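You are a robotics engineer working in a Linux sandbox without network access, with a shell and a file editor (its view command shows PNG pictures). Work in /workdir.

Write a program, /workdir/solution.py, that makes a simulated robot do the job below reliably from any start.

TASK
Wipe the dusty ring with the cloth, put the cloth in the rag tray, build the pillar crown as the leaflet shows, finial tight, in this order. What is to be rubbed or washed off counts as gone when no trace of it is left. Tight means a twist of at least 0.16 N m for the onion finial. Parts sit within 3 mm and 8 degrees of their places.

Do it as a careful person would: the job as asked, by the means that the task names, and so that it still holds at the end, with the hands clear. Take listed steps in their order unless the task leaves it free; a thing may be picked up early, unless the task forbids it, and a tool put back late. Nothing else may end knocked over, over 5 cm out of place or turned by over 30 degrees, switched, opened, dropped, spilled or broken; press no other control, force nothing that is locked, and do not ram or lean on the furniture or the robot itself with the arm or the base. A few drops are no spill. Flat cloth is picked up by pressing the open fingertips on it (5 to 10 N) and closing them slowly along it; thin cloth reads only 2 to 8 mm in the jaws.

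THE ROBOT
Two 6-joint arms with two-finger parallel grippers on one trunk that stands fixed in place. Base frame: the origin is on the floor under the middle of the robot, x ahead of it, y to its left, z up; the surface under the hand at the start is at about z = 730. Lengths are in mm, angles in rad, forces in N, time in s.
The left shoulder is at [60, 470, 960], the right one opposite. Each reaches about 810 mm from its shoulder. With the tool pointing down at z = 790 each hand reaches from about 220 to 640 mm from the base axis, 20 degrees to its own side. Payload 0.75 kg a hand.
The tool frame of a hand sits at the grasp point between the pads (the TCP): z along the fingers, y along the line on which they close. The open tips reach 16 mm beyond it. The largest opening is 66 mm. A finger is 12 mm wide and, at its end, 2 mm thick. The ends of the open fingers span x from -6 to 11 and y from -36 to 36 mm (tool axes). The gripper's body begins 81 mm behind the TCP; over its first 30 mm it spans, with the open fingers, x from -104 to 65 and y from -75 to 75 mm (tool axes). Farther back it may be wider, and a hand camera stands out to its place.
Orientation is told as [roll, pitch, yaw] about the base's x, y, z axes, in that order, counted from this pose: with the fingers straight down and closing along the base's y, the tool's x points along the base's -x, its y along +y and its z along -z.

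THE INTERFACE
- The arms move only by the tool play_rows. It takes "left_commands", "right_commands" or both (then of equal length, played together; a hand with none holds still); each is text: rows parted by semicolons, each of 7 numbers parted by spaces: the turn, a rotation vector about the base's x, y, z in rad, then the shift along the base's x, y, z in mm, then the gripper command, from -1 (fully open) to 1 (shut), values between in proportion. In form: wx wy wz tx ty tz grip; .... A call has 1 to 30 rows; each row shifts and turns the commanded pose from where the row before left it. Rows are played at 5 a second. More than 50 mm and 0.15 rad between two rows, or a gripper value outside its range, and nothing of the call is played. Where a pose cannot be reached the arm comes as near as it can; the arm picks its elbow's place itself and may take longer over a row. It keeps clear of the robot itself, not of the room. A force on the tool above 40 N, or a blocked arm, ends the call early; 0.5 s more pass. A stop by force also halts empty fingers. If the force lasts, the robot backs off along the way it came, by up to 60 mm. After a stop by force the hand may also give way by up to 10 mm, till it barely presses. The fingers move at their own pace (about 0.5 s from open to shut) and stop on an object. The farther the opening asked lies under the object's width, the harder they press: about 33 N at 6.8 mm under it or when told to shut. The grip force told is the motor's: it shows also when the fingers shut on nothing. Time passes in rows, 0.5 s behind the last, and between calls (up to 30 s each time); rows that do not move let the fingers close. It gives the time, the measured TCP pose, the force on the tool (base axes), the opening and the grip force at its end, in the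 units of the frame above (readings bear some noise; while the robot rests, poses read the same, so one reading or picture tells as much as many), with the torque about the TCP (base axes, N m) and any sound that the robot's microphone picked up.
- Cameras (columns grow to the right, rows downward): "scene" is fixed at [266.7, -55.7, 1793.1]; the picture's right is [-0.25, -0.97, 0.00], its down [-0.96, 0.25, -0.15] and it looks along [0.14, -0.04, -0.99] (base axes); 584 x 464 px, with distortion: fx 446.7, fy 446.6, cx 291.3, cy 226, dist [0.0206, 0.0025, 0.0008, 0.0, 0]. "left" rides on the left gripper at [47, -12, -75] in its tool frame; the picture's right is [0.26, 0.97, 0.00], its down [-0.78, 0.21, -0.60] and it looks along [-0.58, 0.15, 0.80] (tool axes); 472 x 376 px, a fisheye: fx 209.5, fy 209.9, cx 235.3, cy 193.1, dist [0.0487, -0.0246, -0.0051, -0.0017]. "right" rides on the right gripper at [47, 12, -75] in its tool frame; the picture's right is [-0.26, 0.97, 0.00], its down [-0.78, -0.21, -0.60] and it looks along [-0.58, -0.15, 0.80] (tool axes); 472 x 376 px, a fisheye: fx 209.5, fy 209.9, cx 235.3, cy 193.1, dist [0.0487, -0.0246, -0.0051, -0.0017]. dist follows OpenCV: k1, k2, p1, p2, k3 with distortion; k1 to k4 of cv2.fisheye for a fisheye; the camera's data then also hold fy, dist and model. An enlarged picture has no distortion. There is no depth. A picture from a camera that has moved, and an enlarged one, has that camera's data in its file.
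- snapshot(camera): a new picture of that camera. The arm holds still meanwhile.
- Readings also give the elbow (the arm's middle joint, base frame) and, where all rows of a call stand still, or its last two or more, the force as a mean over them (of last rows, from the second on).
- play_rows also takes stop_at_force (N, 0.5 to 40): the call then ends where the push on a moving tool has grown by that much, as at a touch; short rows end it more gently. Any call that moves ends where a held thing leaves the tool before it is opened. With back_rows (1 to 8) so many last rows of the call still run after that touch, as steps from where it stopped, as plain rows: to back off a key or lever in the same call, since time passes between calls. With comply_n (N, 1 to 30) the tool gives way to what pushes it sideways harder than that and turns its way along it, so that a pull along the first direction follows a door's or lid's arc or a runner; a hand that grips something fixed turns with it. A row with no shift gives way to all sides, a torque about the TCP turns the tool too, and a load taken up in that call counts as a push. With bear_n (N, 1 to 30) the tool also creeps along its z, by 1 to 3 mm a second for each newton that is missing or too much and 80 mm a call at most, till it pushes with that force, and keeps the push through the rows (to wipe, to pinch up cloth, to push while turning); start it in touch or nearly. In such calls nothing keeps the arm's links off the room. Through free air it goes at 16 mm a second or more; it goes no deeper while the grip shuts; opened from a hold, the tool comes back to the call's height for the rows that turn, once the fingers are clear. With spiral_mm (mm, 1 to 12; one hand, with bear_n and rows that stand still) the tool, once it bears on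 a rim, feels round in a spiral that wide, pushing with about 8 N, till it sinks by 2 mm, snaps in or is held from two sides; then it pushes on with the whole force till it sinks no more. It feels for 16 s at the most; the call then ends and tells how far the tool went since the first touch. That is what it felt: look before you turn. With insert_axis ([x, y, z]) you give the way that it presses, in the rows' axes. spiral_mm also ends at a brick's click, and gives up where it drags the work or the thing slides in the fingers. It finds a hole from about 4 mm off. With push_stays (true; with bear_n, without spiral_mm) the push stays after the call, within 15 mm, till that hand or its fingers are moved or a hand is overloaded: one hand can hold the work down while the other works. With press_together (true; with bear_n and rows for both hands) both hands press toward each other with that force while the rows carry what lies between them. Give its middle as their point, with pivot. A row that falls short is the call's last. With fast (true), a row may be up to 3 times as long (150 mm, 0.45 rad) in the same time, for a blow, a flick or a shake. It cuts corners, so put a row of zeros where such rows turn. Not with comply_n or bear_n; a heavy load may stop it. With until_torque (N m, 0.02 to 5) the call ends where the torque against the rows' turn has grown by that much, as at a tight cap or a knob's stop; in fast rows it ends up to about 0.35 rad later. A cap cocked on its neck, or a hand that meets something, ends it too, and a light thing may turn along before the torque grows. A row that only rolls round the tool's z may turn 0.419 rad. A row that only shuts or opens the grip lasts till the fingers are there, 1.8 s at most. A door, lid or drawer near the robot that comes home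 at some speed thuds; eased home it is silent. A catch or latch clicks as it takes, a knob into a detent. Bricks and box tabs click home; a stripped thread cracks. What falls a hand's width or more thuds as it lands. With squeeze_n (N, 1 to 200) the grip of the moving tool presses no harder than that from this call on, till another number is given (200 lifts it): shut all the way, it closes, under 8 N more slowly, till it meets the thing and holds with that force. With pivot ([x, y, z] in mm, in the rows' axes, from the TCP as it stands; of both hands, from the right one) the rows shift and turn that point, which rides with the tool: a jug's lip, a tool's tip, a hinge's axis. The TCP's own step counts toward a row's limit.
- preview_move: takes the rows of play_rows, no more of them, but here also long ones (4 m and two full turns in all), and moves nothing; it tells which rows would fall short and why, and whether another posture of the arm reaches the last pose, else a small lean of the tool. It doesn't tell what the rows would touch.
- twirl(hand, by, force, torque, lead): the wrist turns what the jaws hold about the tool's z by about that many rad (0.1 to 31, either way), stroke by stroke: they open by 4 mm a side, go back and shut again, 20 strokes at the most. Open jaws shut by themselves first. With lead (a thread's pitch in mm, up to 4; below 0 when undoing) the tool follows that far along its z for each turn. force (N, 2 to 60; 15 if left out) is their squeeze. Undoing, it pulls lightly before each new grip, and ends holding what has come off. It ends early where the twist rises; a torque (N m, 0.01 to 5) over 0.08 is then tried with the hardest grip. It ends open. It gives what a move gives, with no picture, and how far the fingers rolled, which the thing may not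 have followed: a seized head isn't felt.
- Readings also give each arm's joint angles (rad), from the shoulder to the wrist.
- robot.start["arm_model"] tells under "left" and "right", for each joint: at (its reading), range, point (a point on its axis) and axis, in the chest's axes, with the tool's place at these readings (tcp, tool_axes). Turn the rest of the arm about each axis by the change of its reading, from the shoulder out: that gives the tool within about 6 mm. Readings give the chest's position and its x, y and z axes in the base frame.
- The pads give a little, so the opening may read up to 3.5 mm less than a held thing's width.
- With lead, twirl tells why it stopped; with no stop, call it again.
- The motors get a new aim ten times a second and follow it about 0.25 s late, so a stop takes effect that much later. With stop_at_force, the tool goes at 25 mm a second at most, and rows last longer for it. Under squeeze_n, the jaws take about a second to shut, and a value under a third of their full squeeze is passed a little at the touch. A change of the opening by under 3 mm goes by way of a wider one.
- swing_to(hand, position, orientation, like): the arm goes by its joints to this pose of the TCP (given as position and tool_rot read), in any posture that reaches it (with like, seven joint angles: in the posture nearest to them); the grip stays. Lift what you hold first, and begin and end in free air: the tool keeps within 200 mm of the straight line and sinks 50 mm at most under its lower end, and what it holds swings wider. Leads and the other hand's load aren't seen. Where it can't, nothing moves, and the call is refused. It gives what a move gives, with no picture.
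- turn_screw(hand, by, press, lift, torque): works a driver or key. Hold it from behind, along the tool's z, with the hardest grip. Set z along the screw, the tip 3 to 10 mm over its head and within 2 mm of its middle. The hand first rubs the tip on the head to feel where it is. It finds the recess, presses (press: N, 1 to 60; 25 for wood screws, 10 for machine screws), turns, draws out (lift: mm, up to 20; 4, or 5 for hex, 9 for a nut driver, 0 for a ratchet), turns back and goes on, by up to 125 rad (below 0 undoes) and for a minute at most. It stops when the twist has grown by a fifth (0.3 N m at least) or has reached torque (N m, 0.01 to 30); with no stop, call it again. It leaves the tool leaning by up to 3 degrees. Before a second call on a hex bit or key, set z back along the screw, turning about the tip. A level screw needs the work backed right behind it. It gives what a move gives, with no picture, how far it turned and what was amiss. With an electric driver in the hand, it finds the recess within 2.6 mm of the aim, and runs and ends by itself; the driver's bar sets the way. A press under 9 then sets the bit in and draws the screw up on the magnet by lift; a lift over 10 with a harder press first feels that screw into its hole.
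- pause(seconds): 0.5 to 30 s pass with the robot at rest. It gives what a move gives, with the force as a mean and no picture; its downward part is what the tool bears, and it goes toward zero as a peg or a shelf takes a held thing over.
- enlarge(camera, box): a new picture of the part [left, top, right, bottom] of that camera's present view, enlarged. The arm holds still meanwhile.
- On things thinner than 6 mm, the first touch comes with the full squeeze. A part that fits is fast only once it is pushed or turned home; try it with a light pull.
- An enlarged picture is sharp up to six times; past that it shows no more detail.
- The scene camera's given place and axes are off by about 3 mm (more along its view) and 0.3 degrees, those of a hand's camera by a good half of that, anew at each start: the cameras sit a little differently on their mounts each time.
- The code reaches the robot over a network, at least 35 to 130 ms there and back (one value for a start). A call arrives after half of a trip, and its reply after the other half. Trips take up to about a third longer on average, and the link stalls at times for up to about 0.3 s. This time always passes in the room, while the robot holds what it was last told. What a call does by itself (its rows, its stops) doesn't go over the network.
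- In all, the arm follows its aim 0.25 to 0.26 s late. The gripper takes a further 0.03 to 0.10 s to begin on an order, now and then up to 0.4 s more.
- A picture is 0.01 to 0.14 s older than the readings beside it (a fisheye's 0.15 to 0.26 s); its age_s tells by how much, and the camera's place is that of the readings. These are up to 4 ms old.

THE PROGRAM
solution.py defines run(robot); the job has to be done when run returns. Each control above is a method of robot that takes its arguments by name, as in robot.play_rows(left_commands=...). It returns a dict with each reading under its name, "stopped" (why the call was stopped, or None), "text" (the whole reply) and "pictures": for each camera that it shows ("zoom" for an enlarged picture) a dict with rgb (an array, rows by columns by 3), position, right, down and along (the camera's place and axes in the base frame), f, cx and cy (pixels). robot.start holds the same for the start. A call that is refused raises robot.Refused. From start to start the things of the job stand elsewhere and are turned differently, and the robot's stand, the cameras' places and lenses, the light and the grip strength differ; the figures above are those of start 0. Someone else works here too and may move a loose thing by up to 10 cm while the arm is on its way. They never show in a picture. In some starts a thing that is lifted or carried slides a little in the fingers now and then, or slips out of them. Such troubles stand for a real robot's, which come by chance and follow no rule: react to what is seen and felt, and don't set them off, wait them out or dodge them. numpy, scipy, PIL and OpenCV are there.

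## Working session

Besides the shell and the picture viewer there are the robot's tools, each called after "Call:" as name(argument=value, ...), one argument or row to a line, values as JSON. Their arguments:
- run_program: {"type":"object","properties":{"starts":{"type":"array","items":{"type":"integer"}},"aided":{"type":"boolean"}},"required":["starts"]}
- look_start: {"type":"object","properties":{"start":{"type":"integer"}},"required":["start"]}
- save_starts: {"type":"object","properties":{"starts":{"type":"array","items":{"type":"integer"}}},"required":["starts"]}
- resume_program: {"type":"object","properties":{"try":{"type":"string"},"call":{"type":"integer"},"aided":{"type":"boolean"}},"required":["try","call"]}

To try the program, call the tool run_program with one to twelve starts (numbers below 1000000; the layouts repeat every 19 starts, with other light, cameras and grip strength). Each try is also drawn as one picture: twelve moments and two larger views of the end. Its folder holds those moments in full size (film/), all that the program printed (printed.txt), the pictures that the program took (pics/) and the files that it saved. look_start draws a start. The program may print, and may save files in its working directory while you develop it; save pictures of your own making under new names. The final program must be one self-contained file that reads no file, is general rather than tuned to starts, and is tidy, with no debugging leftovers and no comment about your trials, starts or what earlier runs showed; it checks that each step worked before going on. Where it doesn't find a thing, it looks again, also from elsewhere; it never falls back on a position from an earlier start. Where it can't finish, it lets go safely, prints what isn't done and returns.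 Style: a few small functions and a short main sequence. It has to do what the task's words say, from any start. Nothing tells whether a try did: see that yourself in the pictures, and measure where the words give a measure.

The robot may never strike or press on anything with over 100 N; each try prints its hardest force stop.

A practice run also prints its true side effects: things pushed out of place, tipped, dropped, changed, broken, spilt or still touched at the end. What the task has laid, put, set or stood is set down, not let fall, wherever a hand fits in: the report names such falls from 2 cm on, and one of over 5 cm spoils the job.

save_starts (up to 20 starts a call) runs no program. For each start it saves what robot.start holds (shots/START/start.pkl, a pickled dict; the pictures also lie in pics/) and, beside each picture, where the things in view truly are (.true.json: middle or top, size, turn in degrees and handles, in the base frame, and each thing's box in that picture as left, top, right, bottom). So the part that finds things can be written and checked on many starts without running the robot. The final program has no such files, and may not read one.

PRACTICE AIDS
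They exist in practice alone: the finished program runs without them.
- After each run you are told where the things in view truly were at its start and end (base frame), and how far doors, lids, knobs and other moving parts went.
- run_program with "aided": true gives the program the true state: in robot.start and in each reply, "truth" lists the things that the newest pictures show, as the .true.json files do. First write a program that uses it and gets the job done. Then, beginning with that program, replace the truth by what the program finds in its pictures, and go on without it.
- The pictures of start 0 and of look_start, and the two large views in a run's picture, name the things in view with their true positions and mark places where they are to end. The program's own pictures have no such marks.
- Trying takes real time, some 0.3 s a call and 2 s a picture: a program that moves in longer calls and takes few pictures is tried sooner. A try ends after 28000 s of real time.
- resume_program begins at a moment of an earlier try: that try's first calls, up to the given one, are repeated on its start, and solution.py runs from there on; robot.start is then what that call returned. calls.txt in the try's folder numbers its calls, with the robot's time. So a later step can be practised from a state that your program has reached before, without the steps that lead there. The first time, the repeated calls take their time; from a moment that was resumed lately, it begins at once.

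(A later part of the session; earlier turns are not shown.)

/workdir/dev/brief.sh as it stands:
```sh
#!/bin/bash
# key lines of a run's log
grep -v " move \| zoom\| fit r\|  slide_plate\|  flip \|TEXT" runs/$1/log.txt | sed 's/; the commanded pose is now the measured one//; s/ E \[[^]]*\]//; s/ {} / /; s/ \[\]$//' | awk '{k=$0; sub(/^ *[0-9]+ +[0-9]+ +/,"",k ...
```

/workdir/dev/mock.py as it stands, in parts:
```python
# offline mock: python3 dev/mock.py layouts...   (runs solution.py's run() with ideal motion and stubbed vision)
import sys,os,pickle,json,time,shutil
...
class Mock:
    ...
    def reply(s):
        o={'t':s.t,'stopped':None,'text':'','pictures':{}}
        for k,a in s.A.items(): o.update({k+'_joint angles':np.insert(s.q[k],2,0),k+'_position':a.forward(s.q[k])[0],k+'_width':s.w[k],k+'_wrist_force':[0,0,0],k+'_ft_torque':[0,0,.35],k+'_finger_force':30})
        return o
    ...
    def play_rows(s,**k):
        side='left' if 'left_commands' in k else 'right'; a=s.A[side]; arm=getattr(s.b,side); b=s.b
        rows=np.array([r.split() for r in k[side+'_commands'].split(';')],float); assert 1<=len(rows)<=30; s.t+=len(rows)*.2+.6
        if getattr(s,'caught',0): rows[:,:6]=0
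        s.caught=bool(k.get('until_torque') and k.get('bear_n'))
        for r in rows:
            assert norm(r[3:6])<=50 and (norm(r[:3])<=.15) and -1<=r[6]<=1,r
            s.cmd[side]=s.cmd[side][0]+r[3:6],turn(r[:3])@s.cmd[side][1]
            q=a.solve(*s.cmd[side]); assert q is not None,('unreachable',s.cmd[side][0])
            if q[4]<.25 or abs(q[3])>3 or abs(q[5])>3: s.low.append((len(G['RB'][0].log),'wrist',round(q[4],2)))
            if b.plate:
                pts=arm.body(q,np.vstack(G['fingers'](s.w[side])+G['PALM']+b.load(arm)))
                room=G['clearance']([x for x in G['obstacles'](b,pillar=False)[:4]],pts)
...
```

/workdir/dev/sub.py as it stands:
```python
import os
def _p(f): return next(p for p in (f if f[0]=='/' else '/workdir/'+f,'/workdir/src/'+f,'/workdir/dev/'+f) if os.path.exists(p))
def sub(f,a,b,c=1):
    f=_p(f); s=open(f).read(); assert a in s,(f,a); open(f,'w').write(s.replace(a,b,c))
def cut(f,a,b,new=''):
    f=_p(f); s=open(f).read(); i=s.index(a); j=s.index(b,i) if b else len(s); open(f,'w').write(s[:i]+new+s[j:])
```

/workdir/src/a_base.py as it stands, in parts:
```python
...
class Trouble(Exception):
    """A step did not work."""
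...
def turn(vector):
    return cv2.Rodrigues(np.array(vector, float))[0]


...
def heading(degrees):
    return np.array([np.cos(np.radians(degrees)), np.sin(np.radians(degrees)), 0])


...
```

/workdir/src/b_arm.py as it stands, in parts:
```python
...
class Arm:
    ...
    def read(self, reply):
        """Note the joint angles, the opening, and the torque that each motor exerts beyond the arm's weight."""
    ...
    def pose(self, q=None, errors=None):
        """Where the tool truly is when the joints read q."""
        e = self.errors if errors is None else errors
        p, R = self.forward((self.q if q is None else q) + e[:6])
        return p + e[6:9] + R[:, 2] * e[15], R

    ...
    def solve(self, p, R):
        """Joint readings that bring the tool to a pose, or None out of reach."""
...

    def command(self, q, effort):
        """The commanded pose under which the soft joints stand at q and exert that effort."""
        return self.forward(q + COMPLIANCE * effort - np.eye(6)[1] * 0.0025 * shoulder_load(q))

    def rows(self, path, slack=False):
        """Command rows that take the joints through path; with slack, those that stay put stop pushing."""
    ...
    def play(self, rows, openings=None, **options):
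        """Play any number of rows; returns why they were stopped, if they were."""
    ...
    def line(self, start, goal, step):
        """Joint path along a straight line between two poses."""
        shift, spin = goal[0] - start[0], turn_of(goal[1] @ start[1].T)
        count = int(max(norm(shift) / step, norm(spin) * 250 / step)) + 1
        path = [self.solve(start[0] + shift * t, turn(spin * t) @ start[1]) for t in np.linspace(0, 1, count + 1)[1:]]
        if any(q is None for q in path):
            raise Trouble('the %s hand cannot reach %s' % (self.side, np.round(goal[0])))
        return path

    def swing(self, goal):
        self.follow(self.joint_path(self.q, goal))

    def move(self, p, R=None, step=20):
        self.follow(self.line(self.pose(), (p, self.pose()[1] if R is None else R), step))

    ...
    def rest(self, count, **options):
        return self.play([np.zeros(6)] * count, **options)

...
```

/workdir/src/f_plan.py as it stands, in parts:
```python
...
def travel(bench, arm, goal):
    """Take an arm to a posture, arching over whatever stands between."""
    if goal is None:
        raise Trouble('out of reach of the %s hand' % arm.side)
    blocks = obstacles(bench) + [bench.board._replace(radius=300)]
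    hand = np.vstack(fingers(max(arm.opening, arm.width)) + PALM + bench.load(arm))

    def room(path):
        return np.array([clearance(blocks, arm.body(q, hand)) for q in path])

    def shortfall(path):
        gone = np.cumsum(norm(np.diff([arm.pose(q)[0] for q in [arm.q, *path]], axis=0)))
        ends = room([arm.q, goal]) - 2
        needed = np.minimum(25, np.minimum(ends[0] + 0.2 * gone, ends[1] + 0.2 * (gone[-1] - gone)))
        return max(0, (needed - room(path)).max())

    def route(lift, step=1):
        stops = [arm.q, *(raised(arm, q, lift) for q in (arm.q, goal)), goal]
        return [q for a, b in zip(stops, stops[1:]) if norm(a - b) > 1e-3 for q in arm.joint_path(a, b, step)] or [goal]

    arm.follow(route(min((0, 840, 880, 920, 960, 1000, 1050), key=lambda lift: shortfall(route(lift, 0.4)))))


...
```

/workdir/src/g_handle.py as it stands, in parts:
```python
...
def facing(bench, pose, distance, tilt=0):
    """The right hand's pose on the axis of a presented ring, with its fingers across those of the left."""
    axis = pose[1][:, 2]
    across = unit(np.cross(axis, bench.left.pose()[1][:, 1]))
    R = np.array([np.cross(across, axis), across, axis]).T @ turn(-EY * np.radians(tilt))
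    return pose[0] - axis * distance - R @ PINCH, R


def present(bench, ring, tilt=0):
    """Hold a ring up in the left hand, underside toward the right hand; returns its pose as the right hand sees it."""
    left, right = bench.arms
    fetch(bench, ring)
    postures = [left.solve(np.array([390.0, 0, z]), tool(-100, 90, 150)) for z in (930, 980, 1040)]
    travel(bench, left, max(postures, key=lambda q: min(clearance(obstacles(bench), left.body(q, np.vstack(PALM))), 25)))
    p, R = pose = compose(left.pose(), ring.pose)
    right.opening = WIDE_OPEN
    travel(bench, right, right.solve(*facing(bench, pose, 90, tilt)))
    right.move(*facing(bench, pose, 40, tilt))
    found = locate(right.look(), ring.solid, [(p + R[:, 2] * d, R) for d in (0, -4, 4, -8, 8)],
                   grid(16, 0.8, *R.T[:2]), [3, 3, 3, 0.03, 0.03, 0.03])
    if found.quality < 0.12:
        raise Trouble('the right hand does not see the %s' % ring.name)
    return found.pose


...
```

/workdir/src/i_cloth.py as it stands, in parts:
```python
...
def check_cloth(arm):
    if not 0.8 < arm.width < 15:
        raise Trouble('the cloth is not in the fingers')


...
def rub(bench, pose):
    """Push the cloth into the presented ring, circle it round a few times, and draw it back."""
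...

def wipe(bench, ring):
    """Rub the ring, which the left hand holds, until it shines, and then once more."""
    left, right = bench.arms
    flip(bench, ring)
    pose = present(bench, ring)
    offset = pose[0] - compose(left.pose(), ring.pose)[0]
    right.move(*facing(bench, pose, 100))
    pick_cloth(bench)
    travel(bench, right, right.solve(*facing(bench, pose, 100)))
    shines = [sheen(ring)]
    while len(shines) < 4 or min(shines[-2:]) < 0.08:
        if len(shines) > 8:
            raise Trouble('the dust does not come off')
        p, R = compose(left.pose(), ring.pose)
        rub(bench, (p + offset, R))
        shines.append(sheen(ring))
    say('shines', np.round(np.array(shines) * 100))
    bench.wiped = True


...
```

```bash
cd /workdir && cat > /tmp/e6.py <<'E'
exec(open('/workdir/dev/sub.py').read())
cut('i_cloth.py','def rub','def wipe','''def rub(bench, pose, radius):
    """Push the cloth into the presented ring, circle it round three times, and draw it back."""
    right = bench.right
    p, R = facing(bench, pose, -4)
    right.move(p, R)
    circles = [p + radius * min(1, k / 3, (30 - k) / 2) * pose[1] @ heading(36 * k) for k in range(1, 31)]
    right.play(right.rows([right.reach(point, R) for point in circles]))
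    right.move(*facing(bench, pose, 100), step=25)
    check_cloth(right)
    bench.left.rest(1)


''')
sub('i_cloth.py',"rub(bench, (p + offset, R))","rub(bench, (p + offset, R), 19.5 + len(shines) / 2)")
sub('i_cloth.py',"if len(shines) > 8:","if len(shines) > 10:")
cut('b_arm.py',"        path = [self.solve(start[0]","    def swing","""        return [self.reach(start[0] + shift * t, turn(spin * t) @ start[1]) for t in np.linspace(0, 1, count + 1)[1:]]

""")
sub('b_arm.py',"    def command(self","""    def reach(self, p, R):
        q = self.solve(p, R)
        if q is None:
            raise Trouble('the %s hand cannot reach %s' % (self.side, np.round(p)))
        return q

    def command(self""")
sub('f_plan.py',"""    if goal is None:
        raise Trouble('out of reach of the %s hand' % arm.side)
""","")
import re
for f in ('g_handle.py','h_build.py','i_cloth.py'):
    p='/workdir/src/'+f; s=open(p).read()
    s2=re.sub(r"(travel\(bench, [\w.]+, [\w.]+)\.solve\(",r"\1.reach(",s); open(p,'w').write(s2)
sub('g_handle.py',"postures = [left.solve(","postures = [left.reach(")
sub('dev/mock.py',"'_wrist_force':[0,0,0]","'_wrist_force':[0,0,-22*getattr(s,'pull',0)]")
sub('dev/mock.py',"        if getattr(s,'caught',0): rows[:,:6]=0\n","        s.pull=getattr(s,'caught',0)\n")
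E
python3 /tmp/e6.py; grep -n "solve(" src/*.py | cut -c1-150; dev/mk.sh dev/harness.py dev/z8.py; timeout 400 python3 dev/mock.py 5 2>&1 | tail -3
```

```text
src/b_arm.py:57:        self.q = q + np.linalg.solve(shifts.T, reply[self.side + '_position'] - p) @ np.eye(3, 6) / 1000
src/b_arm.py:83:    def solve(self, p, R):
src/b_arm.py:98:        q = self.solve(p, R)
src/c_view.py:110:            step = np.linalg.solve(J.T * w @ J + np.eye(len(x)), J.T * w @ gap - x / spread)
src/e_survey.py:282:    return arm.solve(np.array([x, y * arm.sign, 1080]), tool(0, 0))
src/f_plan.py:56:            q = arm.solve(p, R)
src/f_plan.py:57:            cost = 0.3 * rank + max(strain(q), strain(arm.solve(p + shift, R)))
src/f_plan.py:102:    postures = [arm.solve(level(p, height) + inward * d, R) for d in (0, 15, 30, 50, -30)]
5 t 522 calls 276 cpu 70 relays 1 low {}
```

Call:
run_program(
  starts=[38,39,59,43,44,46,66,49,50,72,55,56],
  aided=true,
)

```text
start 38: the program ran to its end; ended at 1029 s after 406 calls; force stops 0; side effects: none; picture: runs/043_start38/film.png
truly, at the start (base frame, mm): cloth middle [552.0, -411.0, 741.0]; dusty ring middle [403.0, 56.0, 754.0], turned -9.0 degrees; rag tray top [383.0, -180.0, 746.0], turned -90.0 degrees; pillar plate middle [568.0, 40.0, 816.0], turned -23.0 degrees; brass band middle [362.0, -63.0, 750.0], turned -113.0 degrees; ribbed globe middle [467.0, 287.0, 764.0], turned -10.0 degrees; brass band middle [330.0, 9.0, 750.0], turned 115.0 degrees; bright ring middle [565.0, 178.0, 754.0], turned 52.0 degrees; onion finial middle [582.0, -251.0, 775.0], turned 90.0 degrees; green job board middle [463.0, 10.0, 736.0], turned -90.0 degrees; rag tray middle [383.0, -180.0, 754.0], turned -90.0 degrees
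truly, at the end (base frame, mm): cloth middle [406.0, -191.0, 764.0]; dusty ring middle [443.0, 126.0, 766.0], turned 81.0 degrees; rag tray top [383.0, -180.0, 746.0], turned -90.0 degrees; pillar plate middle [442.0, 126.0, 816.0], turned -44.0 degrees; brass band middle [443.0, 126.0, 846.0], turned -156.0 degrees; ribbed globe middle [442.0, 127.0, 816.0], turned 83.0 degrees; bright ring middle [443.0, 126.0, 866.0], turned 4.0 degrees; onion finial middle [442.0, 126.0, 912.0], turned 14.0 degrees

start 39: the program ran to its end; ended at 1355 s after 588 calls; force stops 0; side effects: none; picture: runs/043_start39/film.png
truly, at the start (base frame, mm): cloth middle [552.0, -311.0, 741.0]; dusty ring middle [464.0, 176.0, 754.0], turned 95.0 degrees; rag tray top [378.0, 15.0, 746.0], turned -4.0 degrees; pillar plate middle [551.0, 28.0, 816.0], turned 97.0 degrees; brass band middle [560.0, 327.0, 750.0], turned 74.0 degrees; ribbed globe middle [500.0, 256.0, 764.0], turned -20.0 degrees; brass band middle [632.0, 139.0, 750.0], turned -1.0 degrees; bright ring middle [477.0, 368.0, 754.0], turned 162.0 degrees; onion finial middle [590.0, -121.0, 775.0], turned 128.0 degrees; rag tray middle [378.0, 15.0, 754.0], turned -4.0 degrees; green job board middle [463.0, 109.0, 736.0], turned -90.0 degrees
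truly, at the end (base frame, mm): cloth middle [399.0, -1.0, 766.0]; dusty ring middle [500.0, 229.0, 766.0], turned 48.0 degrees; rag tray top [378.0, 12.0, 746.0], turned -4.0 degrees; pillar plate middle [500.0, 229.0, 816.0], turned 78.0 degrees; brass band middle [500.0, 230.0, 846.0], turned -4.0 degrees; ribbed globe middle [500.0, 230.0, 816.0], turned -159.0 degrees; brass band middle [500.0, 229.0, 786.0], turned -29.0 degrees; bright ring middle [500.0, 230.0, 866.0], turned 139.0 degrees; onion finial middle [500.0, 229.0, 912.0], turned 119.0 degrees

start 59: the program ran to its end; ended at 1095 s after 436 calls; force stops 0; side effects: none; picture: runs/043_start59/film.png
truly, at the start (base frame, mm): cloth middle [502.0, -261.0, 741.0]; dusty ring middle [395.0, 283.0, 754.0], turned 12.0 degrees; rag tray top [333.0, -30.0, 746.0], turned -90.0 degrees; pillar plate middle [525.0, 112.0, 816.0], turned 100.0 degrees; brass band middle [383.0, 99.0, 750.0], turned 84.0 degrees; ribbed globe middle [345.0, 380.0, 764.0], turned 90.0 degrees; brass band middle [484.0, 214.0, 750.0], turned -87.0 degrees; bright ring middle [448.0, 449.0, 751.0], turned 141.0 degrees; onion finial middle [481.0, -30.0, 775.0], turned 111.0 degrees; green job board middle [413.0, 160.0, 736.0], turned -90.0 degrees; rag tray middle [333.0, -30.0, 754.0], turned -90.0 degrees; leaflet middle [775.0, 173.0, 863.0], turned -100.0 degrees
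truly, at the end (base frame, mm): cloth middle [341.0, -31.0, 761.0]; dusty ring middle [443.0, 155.0, 766.0], turned -83.0 degrees; rag tray top [333.0, -30.0, 746.0], turned -90.0 degrees; pillar plate middle [443.0, 155.0, 816.0], turned 76.0 degrees; brass band middle [443.0, 154.0, 786.0], turned -171.0 degrees; ribbed globe middle [442.0, 155.0, 816.0], turned -84.0 degrees; brass band middle [442.0, 155.0, 846.0], turned 18.0 degrees; bright ring middle [442.0, 155.0, 866.0], turned 78.0 degrees; onion finial middle [443.0, 155.0, 912.0], turned 151.0 degrees

start 43: the program ran to its end; ended at 913 s after 372 calls; force stops 0; side effects: none; picture: runs/043_start43/film.png
truly, at the start (base frame, mm): cloth middle [552.0, -311.0, 741.0]; dusty ring middle [558.0, 65.0, 754.0], turned -15.0 degrees; rag tray top [451.0, -90.0, 746.0], turned -81.0 degrees; pillar plate middle [574.0, 216.0, 816.0], turned -95.0 degrees; brass band middle [303.0, 80.0, 750.0], turned -56.0 degrees; ribbed globe middle [404.0, 175.0, 764.0], turned -178.0 degrees; brass band middle [545.0, 338.0, 750.0], turned 72.0 degrees; bright ring middle [332.0, 272.0, 754.0], turned 61.0 degrees; onion finial middle [608.0, -55.0, 775.0], turned -97.0 degrees; rag tray middle [451.0, -90.0, 754.0], turned -81.0 degrees; green job board middle [457.0, 84.0, 736.0], turned -90.0 degrees
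truly, at the end (base frame, mm): cloth middle [468.0, -94.0, 764.0]; dusty ring middle [508.0, 229.0, 766.0], turned 15.0 degrees; rag tray top [451.0, -90.0, 746.0], turned -81.0 degrees; pillar plate middle [507.0, 230.0, 816.0], turned -105.0 degrees; brass band middle [507.0, 229.0, 786.0], turned 125.0 degrees; ribbed globe middle [506.0, 230.0, 816.0], turned 132.0 degrees; brass band middle [506.0, 229.0, 846.0], turned 174.0 degrees; bright ring middle [507.0, 229.0, 866.0], turned 9.0 degrees; onion finial middle [507.0, 230.0, 912.0], turned -89.0 degrees

start 44: the program ran to its end; ended at 1028 s after 434 calls; force stops 0; side effects: none; picture: runs/043_start44/film.png
truly, at the start (base frame, mm): cloth middle [552.0, -311.0, 741.0]; dusty ring middle [462.0, 187.0, 754.0], turned -167.0 degrees; rag tray top [376.0, -89.0, 746.0], turned -90.0 degrees; pillar plate middle [570.0, 52.0, 816.0], turned -36.0 degrees; brass band middle [323.0, 294.0, 750.0], turned -84.0 degrees; ribbed globe middle [611.0, 271.0, 764.0], turned 51.0 degrees; brass band middle [559.0, 190.0, 750.0], turned -160.0 degrees; bright ring middle [371.0, 48.0, 754.0], turned 78.0 degrees; onion finial middle [588.0, -121.0, 775.0], turned -70.0 degrees; rag tray middle [376.0, -89.0, 754.0], turned -90.0 degrees; green job board middle [457.0, 101.0, 736.0], turned -90.0 degrees
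truly, at the end (base frame, mm): cloth middle [393.0, -83.0, 763.0]; dusty ring middle [431.0, 110.0, 766.0], turned 109.0 degrees; rag tray top [377.0, -89.0, 746.0], turned -90.0 degrees; pillar plate middle [431.0, 111.0, 816.0], turned -61.0 degrees; ribbed globe middle [431.0, 111.0, 816.0], turned -23.0 degrees; brass band middle [431.0, 111.0, 846.0], turned 130.0 degrees; bright ring middle [431.0, 110.0, 866.0], turned -104.0 degrees; onion finial middle [431.0, 111.0, 912.0], turned -47.0 degrees

start 46: the program ran to its end; ended at 705 s after 302 calls; force stops 0; side effects: crown ring high is still touched; picture: runs/043_start46/film.png
truly, at the start (base frame, mm): cloth middle [552.0, -261.0, 741.0]; dusty ring middle [368.0, 187.0, 754.0], turned 60.0 degrees; rag tray top [365.0, 45.0, 746.0], turned 88.0 degrees; pillar plate middle [554.0, 134.0, 816.0], turned -143.0 degrees; brass band middle [574.0, 276.0, 750.0], turned -102.0 degrees; ribbed globe middle [330.0, 283.0, 764.0], turned 112.0 degrees; brass band middle [394.0, 363.0, 750.0], turned 112.0 degrees; bright ring middle [529.0, 389.0, 754.0], turned -159.0 degrees; onion finial middle [512.0, -89.0, 775.0], turned 0.0 degrees; rag tray middle [365.0, 45.0, 754.0], turned 88.0 degrees; green job board middle [455.0, 155.0, 736.0], turned -90.0 degrees
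truly, at the end (base frame, mm): cloth middle [389.0, 25.0, 767.0]; dusty ring middle [557.0, 131.0, 766.0], turned 147.0 degrees; rag tray top [365.0, 45.0, 746.0], turned 88.0 degrees; pillar plate middle [557.0, 132.0, 816.0], turned -144.0 degrees; ribbed globe middle [558.0, 131.0, 816.0], turned 31.0 degrees; brass band middle [558.0, 131.0, 786.0], turned -7.0 degrees; bright ring middle [363.0, -162.0, 1065.0], turned 145.0 degrees; onion finial middle [512.0, -89.0, 775.0], turned 0.0 degrees; green job board middle [455.0, 155.0, 736.0], turned -90.0 degrees; rag tray middle [365.0, 45.0, 754.0], turned 88.0 degrees
Gave up, as no way to bring the bright ring to the left hand. Not done: fit the bright ring, screw on the finial.
The hands are not put away, as no way to bring the bright ring to the left hand.

start 66: the program ran to its end; ended at 1011 s after 401 calls; force stops 0; side effects: none; picture: runs/043_start66/film.png
truly, at the start (base frame, mm): cloth middle [552.0, -411.0, 741.0]; dusty ring middle [363.0, 237.0, 754.0], turned 70.0 degrees; rag tray top [366.0, -118.0, 746.0], turned -180.0 degrees; pillar plate middle [569.0, -79.0, 816.0], turned -114.0 degrees; brass band middle [642.0, 217.0, 750.0], turned -159.0 degrees; ribbed globe middle [488.0, 274.0, 764.0], turned -179.0 degrees; brass band middle [532.0, 65.0, 750.0], turned 177.0 degrees; bright ring middle [378.0, 107.0, 754.0], turned -24.0 degrees; onion finial middle [520.0, -221.0, 775.0], turned 159.0 degrees; rag tray middle [366.0, -118.0, 754.0], turned -180.0 degrees; green job board middle [457.0, 16.0, 736.0], turned -91.0 degrees
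truly, at the end (base frame, mm): cloth middle [378.0, -116.0, 765.0]; dusty ring middle [402.0, 101.0, 766.0], turned -18.0 degrees; rag tray top [366.0, -118.0, 746.0], turned -180.0 degrees; pillar plate middle [402.0, 102.0, 816.0], turned -131.0 degrees; brass band middle [402.0, 101.0, 786.0], turned 104.0 degrees; ribbed globe middle [401.0, 102.0, 816.0], turned 22.0 degrees; brass band middle [402.0, 102.0, 846.0], turned -121.0 degrees; bright ring middle [402.0, 102.0, 866.0], turned -55.0 degrees; onion finial middle [402.0, 102.0, 912.0], turned -171.0 degrees

start 49: the program ran to its end; ended at 983 s after 393 calls; force stops 0; side effects: none; picture: runs/043_start49/film.png
truly, at the start (base frame, mm): cloth middle [552.0, -411.0, 741.0]; dusty ring middle [384.0, -21.0, 754.0], turned -133.0 degrees; rag tray top [376.0, -163.0, 746.0], turned -91.0 degrees; pillar plate middle [558.0, -24.0, 816.0], turned -148.0 degrees; brass band middle [337.0, 74.0, 750.0], turned -104.0 degrees; ribbed globe middle [575.0, 223.0, 764.0], turned -166.0 degrees; brass band middle [449.0, 279.0, 750.0], turned 101.0 degrees; bright ring middle [453.0, 111.0, 754.0], turned -78.0 degrees; onion finial middle [621.0, -219.0, 775.0], turned 100.0 degrees; green job board middle [460.0, 25.0, 736.0], turned -91.0 degrees; rag tray middle [376.0, -163.0, 754.0], turned -91.0 degrees
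truly, at the end (base frame, mm): cloth middle [389.0, -153.0, 760.0]; dusty ring middle [399.0, 87.0, 766.0], turned -154.0 degrees; rag tray top [376.0, -164.0, 746.0], turned -91.0 degrees; pillar plate middle [399.0, 88.0, 816.0], turned -171.0 degrees; brass band middle [399.0, 87.0, 786.0], turned -167.0 degrees; ribbed globe middle [398.0, 88.0, 816.0], turned 70.0 degrees; brass band middle [398.0, 88.0, 846.0], turned -25.0 degrees; bright ring middle [398.0, 88.0, 866.0], turned -142.0 degrees; onion finial middle [399.0, 88.0, 912.0], turned -155.0 degrees

start 50: the program ran to its end; ended at 945 s after 379 calls; force stops 0; side effects: none; picture: runs/043_start50/film.png
truly, at the start (base frame, mm): cloth middle [552.0, -411.0, 741.0]; dusty ring middle [422.0, 60.0, 754.0], turned -108.0 degrees; rag tray top [439.0, -176.0, 746.0], turned -90.0 degrees; pillar plate middle [571.0, 65.0, 816.0], turned 62.0 degrees; brass band middle [317.0, 102.0, 750.0], turned -39.0 degrees; ribbed globe middle [324.0, 13.0, 764.0], turned 136.0 degrees; brass band middle [562.0, 246.0, 750.0], turned 57.0 degrees; bright ring middle [487.0, 204.0, 754.0], turned 13.0 degrees; onion finial middle [606.0, -174.0, 775.0], turned 38.0 degrees; rag tray middle [439.0, -176.0, 754.0], turned -90.0 degrees; green job board middle [465.0, 19.0, 736.0], turned -90.0 degrees
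truly, at the end (base frame, mm): cloth middle [457.0, -170.0, 769.0]; dusty ring middle [503.0, 208.0, 766.0], turned -24.0 degrees; pillar plate middle [503.0, 208.0, 816.0], turned 44.0 degrees; brass band middle [503.0, 208.0, 846.0], turned 42.0 degrees; ribbed globe middle [503.0, 209.0, 816.0], turned -161.0 degrees; brass band middle [504.0, 208.0, 786.0], turned 119.0 degrees; bright ring middle [503.0, 208.0, 866.0], turned -143.0 degrees; onion finial middle [503.0, 208.0, 912.0], turned -56.0 degrees

start 72: the program ran to its end; ended at 925 s after 379 calls; force stops 0; side effects: none; picture: runs/043_start72/film.png
truly, at the start (base frame, mm): cloth middle [552.0, -311.0, 741.0]; dusty ring middle [392.0, 95.0, 754.0], turned 81.0 degrees; rag tray top [383.0, -80.0, 746.0], turned -90.0 degrees; pillar plate middle [580.0, 73.0, 816.0], turned -154.0 degrees; brass band middle [300.0, 145.0, 750.0], turned 117.0 degrees; ribbed globe middle [576.0, 292.0, 764.0], turned -103.0 degrees; brass band middle [477.0, 200.0, 750.0], turned -23.0 degrees; bright ring middle [339.0, 273.0, 754.0], turned 116.0 degrees; onion finial middle [598.0, -187.0, 771.0], turned -48.0 degrees; rag tray middle [383.0, -80.0, 754.0], turned -90.0 degrees; green job board middle [463.0, 110.0, 736.0], turned -90.0 degrees
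truly, at the end (base frame, mm): cloth middle [406.0, -76.0, 765.0]; dusty ring middle [447.0, 142.0, 766.0], turned -6.0 degrees; rag tray top [383.0, -80.0, 746.0], turned -90.0 degrees; pillar plate middle [447.0, 142.0, 816.0], turned -169.0 degrees; brass band middle [446.0, 142.0, 846.0], turned -112.0 degrees; ribbed globe middle [446.0, 143.0, 816.0], turned 135.0 degrees; brass band middle [447.0, 142.0, 786.0], turned -149.0 degrees; bright ring middle [447.0, 142.0, 866.0], turned 81.0 degrees; onion finial middle [447.0, 142.0, 912.0], turned -16.0 degrees

start 55: the program ran to its end; ended at 947 s after 385 calls; force stops 0; side effects: none; picture: runs/043_start55/film.png
truly, at the start (base frame, mm): cloth middle [552.0, -361.0, 741.0]; dusty ring middle [367.0, 278.0, 754.0], turned 91.0 degrees; rag tray top [384.0, -90.0, 746.0], turned -96.0 degrees; pillar plate middle [599.0, 107.0, 816.0], turned -93.0 degrees; brass band middle [474.0, 328.0, 750.0], turned -28.0 degrees; ribbed globe middle [602.0, 273.0, 764.0], turned 139.0 degrees; brass band middle [418.0, 86.0, 750.0], turned -20.0 degrees; bright ring middle [335.0, 39.0, 754.0], turned -171.0 degrees; onion finial middle [606.0, -120.0, 775.0], turned -173.0 degrees; rag tray middle [384.0, -90.0, 754.0], turned -96.0 degrees; green job board middle [463.0, 60.0, 736.0], turned -90.0 degrees
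truly, at the end (base frame, mm): cloth middle [404.0, -79.0, 768.0]; dusty ring middle [509.0, 244.0, 766.0], turned -29.0 degrees; rag tray top [384.0, -90.0, 746.0], turned -96.0 degrees; pillar plate middle [509.0, 244.0, 816.0], turned -123.0 degrees; brass band middle [510.0, 245.0, 846.0], turned 63.0 degrees; ribbed globe middle [509.0, 245.0, 816.0], turned 130.0 degrees; brass band middle [509.0, 244.0, 786.0], turned 10.0 degrees; bright ring middle [510.0, 244.0, 866.0], turned 121.0 degrees; onion finial middle [509.0, 244.0, 912.0], turned -178.0 degrees

start 56: the program ran to its end; ended at 938 s after 375 calls; force stops 0; side effects: none; picture: runs/043_start56/film.png
truly, at the start (base frame, mm): cloth middle [552.0, -311.0, 741.0]; dusty ring middle [369.0, 313.0, 754.0], turned 153.0 degrees; rag tray top [383.0, -80.0, 746.0], turned -90.0 degrees; pillar plate middle [569.0, 166.0, 816.0], turned -73.0 degrees; brass band middle [450.0, 39.0, 750.0], turned -1.0 degrees; ribbed globe middle [607.0, 302.0, 764.0], turned -179.0 degrees; brass band middle [447.0, 331.0, 750.0], turned 31.0 degrees; bright ring middle [551.0, 37.0, 754.0], turned 67.0 degrees; onion finial middle [555.0, -69.0, 775.0], turned 83.0 degrees; rag tray middle [383.0, -80.0, 754.0], turned -90.0 degrees; green job board middle [463.0, 110.0, 736.0], turned -90.0 degrees
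truly, at the end (base frame, mm): cloth middle [397.0, -80.0, 763.0]; dusty ring middle [487.0, 187.0, 766.0], turned 68.0 degrees; rag tray top [383.0, -80.0, 746.0], turned -90.0 degrees; pillar plate middle [486.0, 186.0, 816.0], turned -88.0 degrees; brass band middle [487.0, 186.0, 786.0], turned 104.0 degrees; ribbed globe middle [486.0, 187.0, 816.0], turned 162.0 degrees; brass band middle [486.0, 186.0, 846.0], turned 168.0 degrees; bright ring middle [486.0, 187.0, 866.0], turned 73.0 degrees; onion finial middle [486.0, 186.0, 912.0], turned 117.0 degrees
```

```bash
cd /workdir; for d in runs/043_*; do echo "== $d $(tail -n1 $d/log.txt)"; grep -h "TROUBLE\|shines\|STOP\|thud\|crack\|height" $d/log.txt | grep -v "it sank" | sed 's/; the commanded.*//' | awk '{k=$0; sub(/^ *[0-9]+ +[0-9]+ +/,"",k); if (k!=p) print; p=k}' | cut -c1-130 | head -14; grep "seat" $d/log.txt | awk '{printf "%.1f ",$4}'; grep cinch $d/log.txt | awk '{printf "%s ",$5}'; echo; done; bash dev/brief.sh 043_start46 | grep -A12 "fit bright" | head -20
```

```text
== runs/043_start38  406  1029 end; real 2235 s
  92   222   shines [ 2.  2. 21. 24.]
 145   337     STOP stopped in row 6 (left hand): the held thing left the tool
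 146   338     TROUBLE stopped in row 6 (left hand): the held thing left the tool
 317   750     height 143.6546515117118
 320   756     height 151.40309546841854 [-0.1 -9.8 -7.5  0.2  0.5  0.1]
 383   978     STOP stopped in row 24 (left hand): the torque grew by the amount asked
 390   994     STOP stopped in row 6 (left hand): the held thing left the tool
-0.8 0.2 4.9 0.0 1.2 0.306 0.273 0.329 0.377 
== runs/043_start39  588  1355 end; real 2799 s
  95   228   shines [ 1.  2. 23. 22.]
 102   255   TROUBLE the cloth does not lie in the tray
 143   335     STOP stopped in row 7 (left hand): the held thing left the tool
 144   336     TROUBLE stopped in row 7 (left hand): the held thing left the tool
 170   397         TROUBLE the dusty ring is not where it was
 258   596         TROUBLE the fingers did not close on the dusty ring
 356   783     TROUBLE the second band is not where it was
 497  1082     height 145.6185688771626
 500  1090     height 145.3154012170312 [  0.1 -11.8  -7.3  -0.1   0.2  -0. ]
 563  1304     STOP stopped in row 14 (left hand): the torque grew by the amount asked
 570  1317     STOP stopped in row 5 (left hand): the held thing left the tool
-0.7 -0.1 0.3 -0.9 -0.7 0.130 0.240 0.256 0.249 0.314 0.370 
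== runs/043_start43  372   913 end; real 2040 s
  92   219   shines [ 2.  2. 22. 24.]
 283   647     height 143.751943817207
 286   655     height 143.4850713402907 [ 0.  -9.9 -7.3  0.   0.4 -0. ]
 349   864     STOP stopped in row 15 (left hand): the torque grew by the amount asked
-0.3 -0.6 0.2 0.2 -0.2 0.251 0.269 0.315 0.293 0.367 
== runs/043_start44  434  1028 end; real 2384 s
  98   229   shines [ 2.  2.  4. 25. 25.]
 248   560     TROUBLE the bright ring does not find its seat
 343   760     height 143.94238168535253
 346   768     height 142.54606765784786 [  0.3 -10.2  -7.7  -0.    0.3  -0. ]
 409   976     STOP stopped in row 13 (left hand): the torque grew by the amount asked
0.4 1.1 0.6 -0.4 10.8 0.0 0.0 0.3 0.157 0.192 0.227 0.238 0.260 0.352 0.335 
== runs/043_start46  302   705 end; real 1759 s
  42   115       TROUBLE the dusty ring is not where it was
 112   275   shines [ 2.  2. 24. 27.]
 220   510     TROUBLE no way to bring the bright ring to the left hand
0.6 -0.7 -0.3 0.1 
== runs/043_start49  393   983 end; real 2211 s
 104   268   shines [ 2.  2. 24. 26.]
 300   712     height 144.60176470459032
 303   720     height 143.73921296594608 [ 0.4 -9.  -5.5 -0.2 -0.1 -0.1]
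 366   931     STOP stopped in row 12 (left hand): the torque grew by the amount asked
 373   945     STOP stopped in row 12 (left hand): the held thing left the tool
-0.6 0.1 0.8 -0.9 -0.8 0.181 0.227 0.258 0.279 0.303 0.279 0.299 0.376 
== runs/043_start50  379   945 end; real 2151 s
  92   217   shines [ 1.  2. 25. 25.]
 289   668     height 145.57328063372825
 292   675     height 153.5535757743644 [-0.3 -9.4 -7.3  0.1  0.2  0. ]
 355   892     STOP stopped in row 24 (left hand): the torque grew by the amount asked
-1.4 -0.5 0.3 -0.9 -0.6 0.145 0.215 0.232 0.298 0.315 0.322 
== runs/043_start55  385   947 end; real 2253 s
  99   233   shines [ 2.  2.  4. 26. 25.]
 294   667     height 144.68007641639997
 297   676     height 147.52411066143657 [ 0.2 -8.9 -6.6 -0.   0.1 -0.1]
 360   892     STOP stopped in row 18 (left hand): the torque grew by the amount asked
-0.9 -0.4 -0.8 -0.8 -1.1 0.211 0.217 0.238 0.261 0.294 0.326 0.360 
== runs/043_start56  375   938 end; real 2068 s
  91   217   shines [ 2.  3. 24. 23.]
 287   662     height 142.73651908478962
 290   670     height 149.6714766918518 [  0.2 -10.2  -7.6   0.1   0.4  -0. ]
 353   888     STOP stopped in row 15 (left hand): the torque grew by the amount asked
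-0.9 -0.7 2.6 -1.0 0.5 0.264 0.244 0.314 0.365 
== runs/043_start59  436  1095 end; real 2462 s
  96   231   shines [ 2.  2. 29. 33.]
 172   418     STOP stopped in row 8 (left hand): the held thing left the tool
 173   419     TROUBLE stopped in row 8 (left hand): the held thing left the tool
 345   811     height 144.0972421638885
 348   821     height 145.66580578825926 [  0.2 -10.5  -7.8   0.1   0.4  -0. ]
 411  1042     STOP stopped in row 10 (left hand): the torque grew by the amount asked
-1.6 -1.5 -0.9 -0.8 -0.8 0.227 0.248 0.281 0.304 0.233 0.319 0.414 
== runs/043_start66  401  1011 end; real 2234 s
 122   321   shines [ 2.  2. 25. 22.]
 313   741     height 143.39264551759845
 316   749     height 148.70275185503363 [-0.1 -9.4 -7.6 -0.1  0.4 -0.1]
 379   962     STOP stopped in row 12 (left hand): the torque grew by the amount asked
0.6 -0.2 -0.5 -0.8 -0.7 0.211 0.231 0.281 0.376 
== runs/043_start72  379   925 end; real 2071 s
  91   218   shines [ 1.  2. 20. 20.]
 289   659     height 143.2687365787225
 292   665     height 148.24593500322112 [-0.  -9.7 -7.9 -0.2  0.3  0. ]
 355   874     STOP stopped in row 13 (left hand): the torque grew by the amount asked
0.8 -0.4 0.2 -1.0 -0.0 0.213 0.245 0.257 0.292 0.321 0.411 
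 200   471 fit bright ring
 200   471     present bright ring 30
 200   471       pick bright ring cost 1.8 left tilt 45 az 80
 220   510     TROUBLE no way to bring the bright ring to the left hand
 220   510 take_stock
 227   532   survey
 237   547   TROUBLE no way to bring the bright ring to the left hand
 237   547 take_stock
 242   567   survey
 252   582   TROUBLE no way to bring the bright ring to the left hand
 252   582 take_stock
 257   601   survey
 267   616   TROUBLE no way to bring the bright ring to the left hand
```

View /workdir/runs/043_start50/film.png

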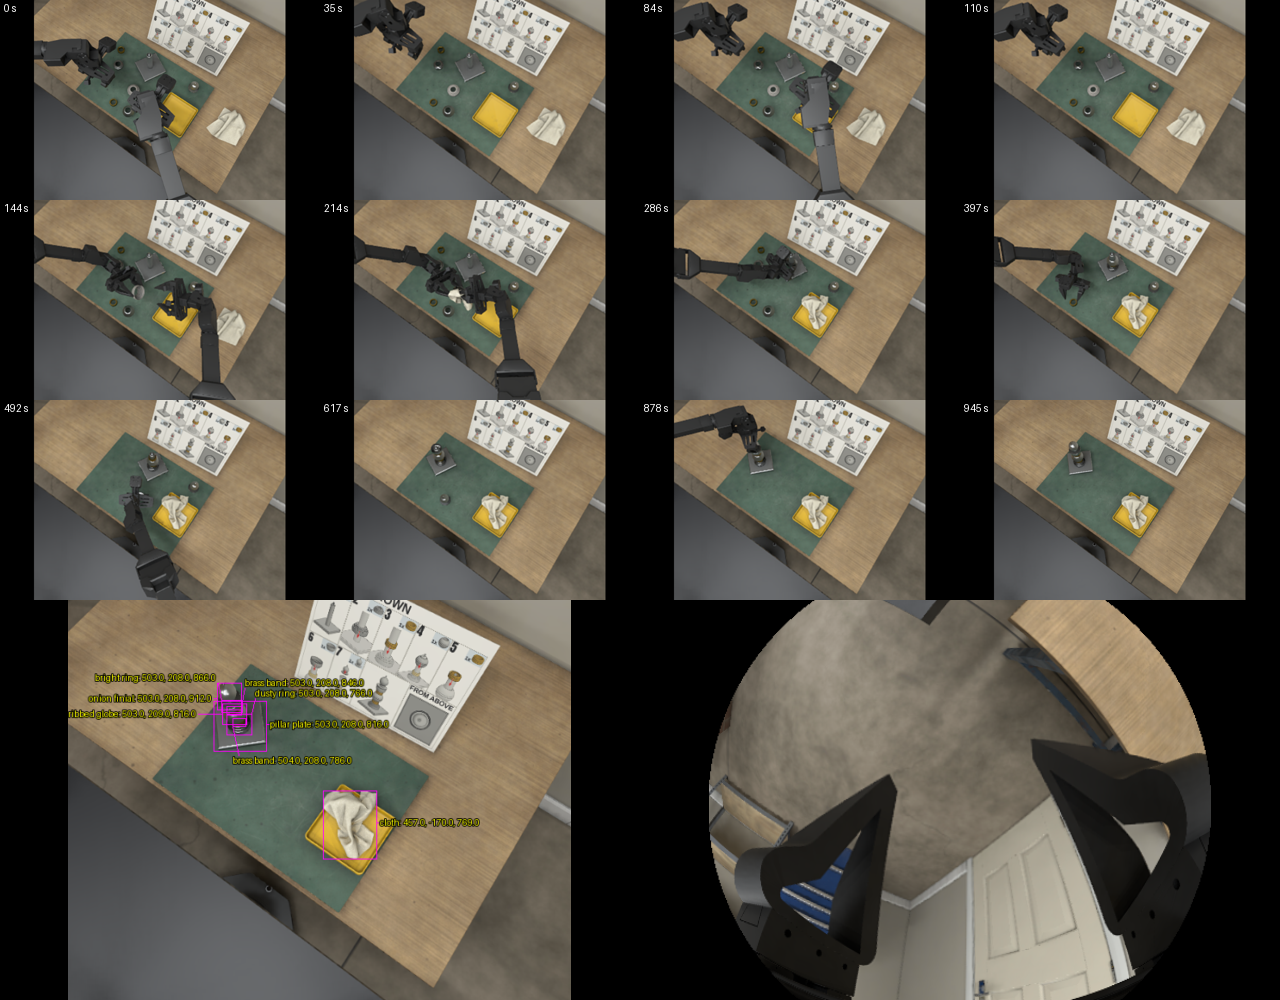

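```bash
cd /workdir && ls && wc -l src/*.py
```

```text
dev
pics
runs
shots
solution.py
src
start0
   90 src/a_base.py
  188 src/b_arm.py
  140 src/c_view.py
  136 src/d_solid.py
  330 src/e_survey.py
  111 src/f_plan.py
  187 src/g_handle.py
  234 src/h_build.py
  131 src/i_cloth.py
   91 src/j_main.py
 1638 total
```

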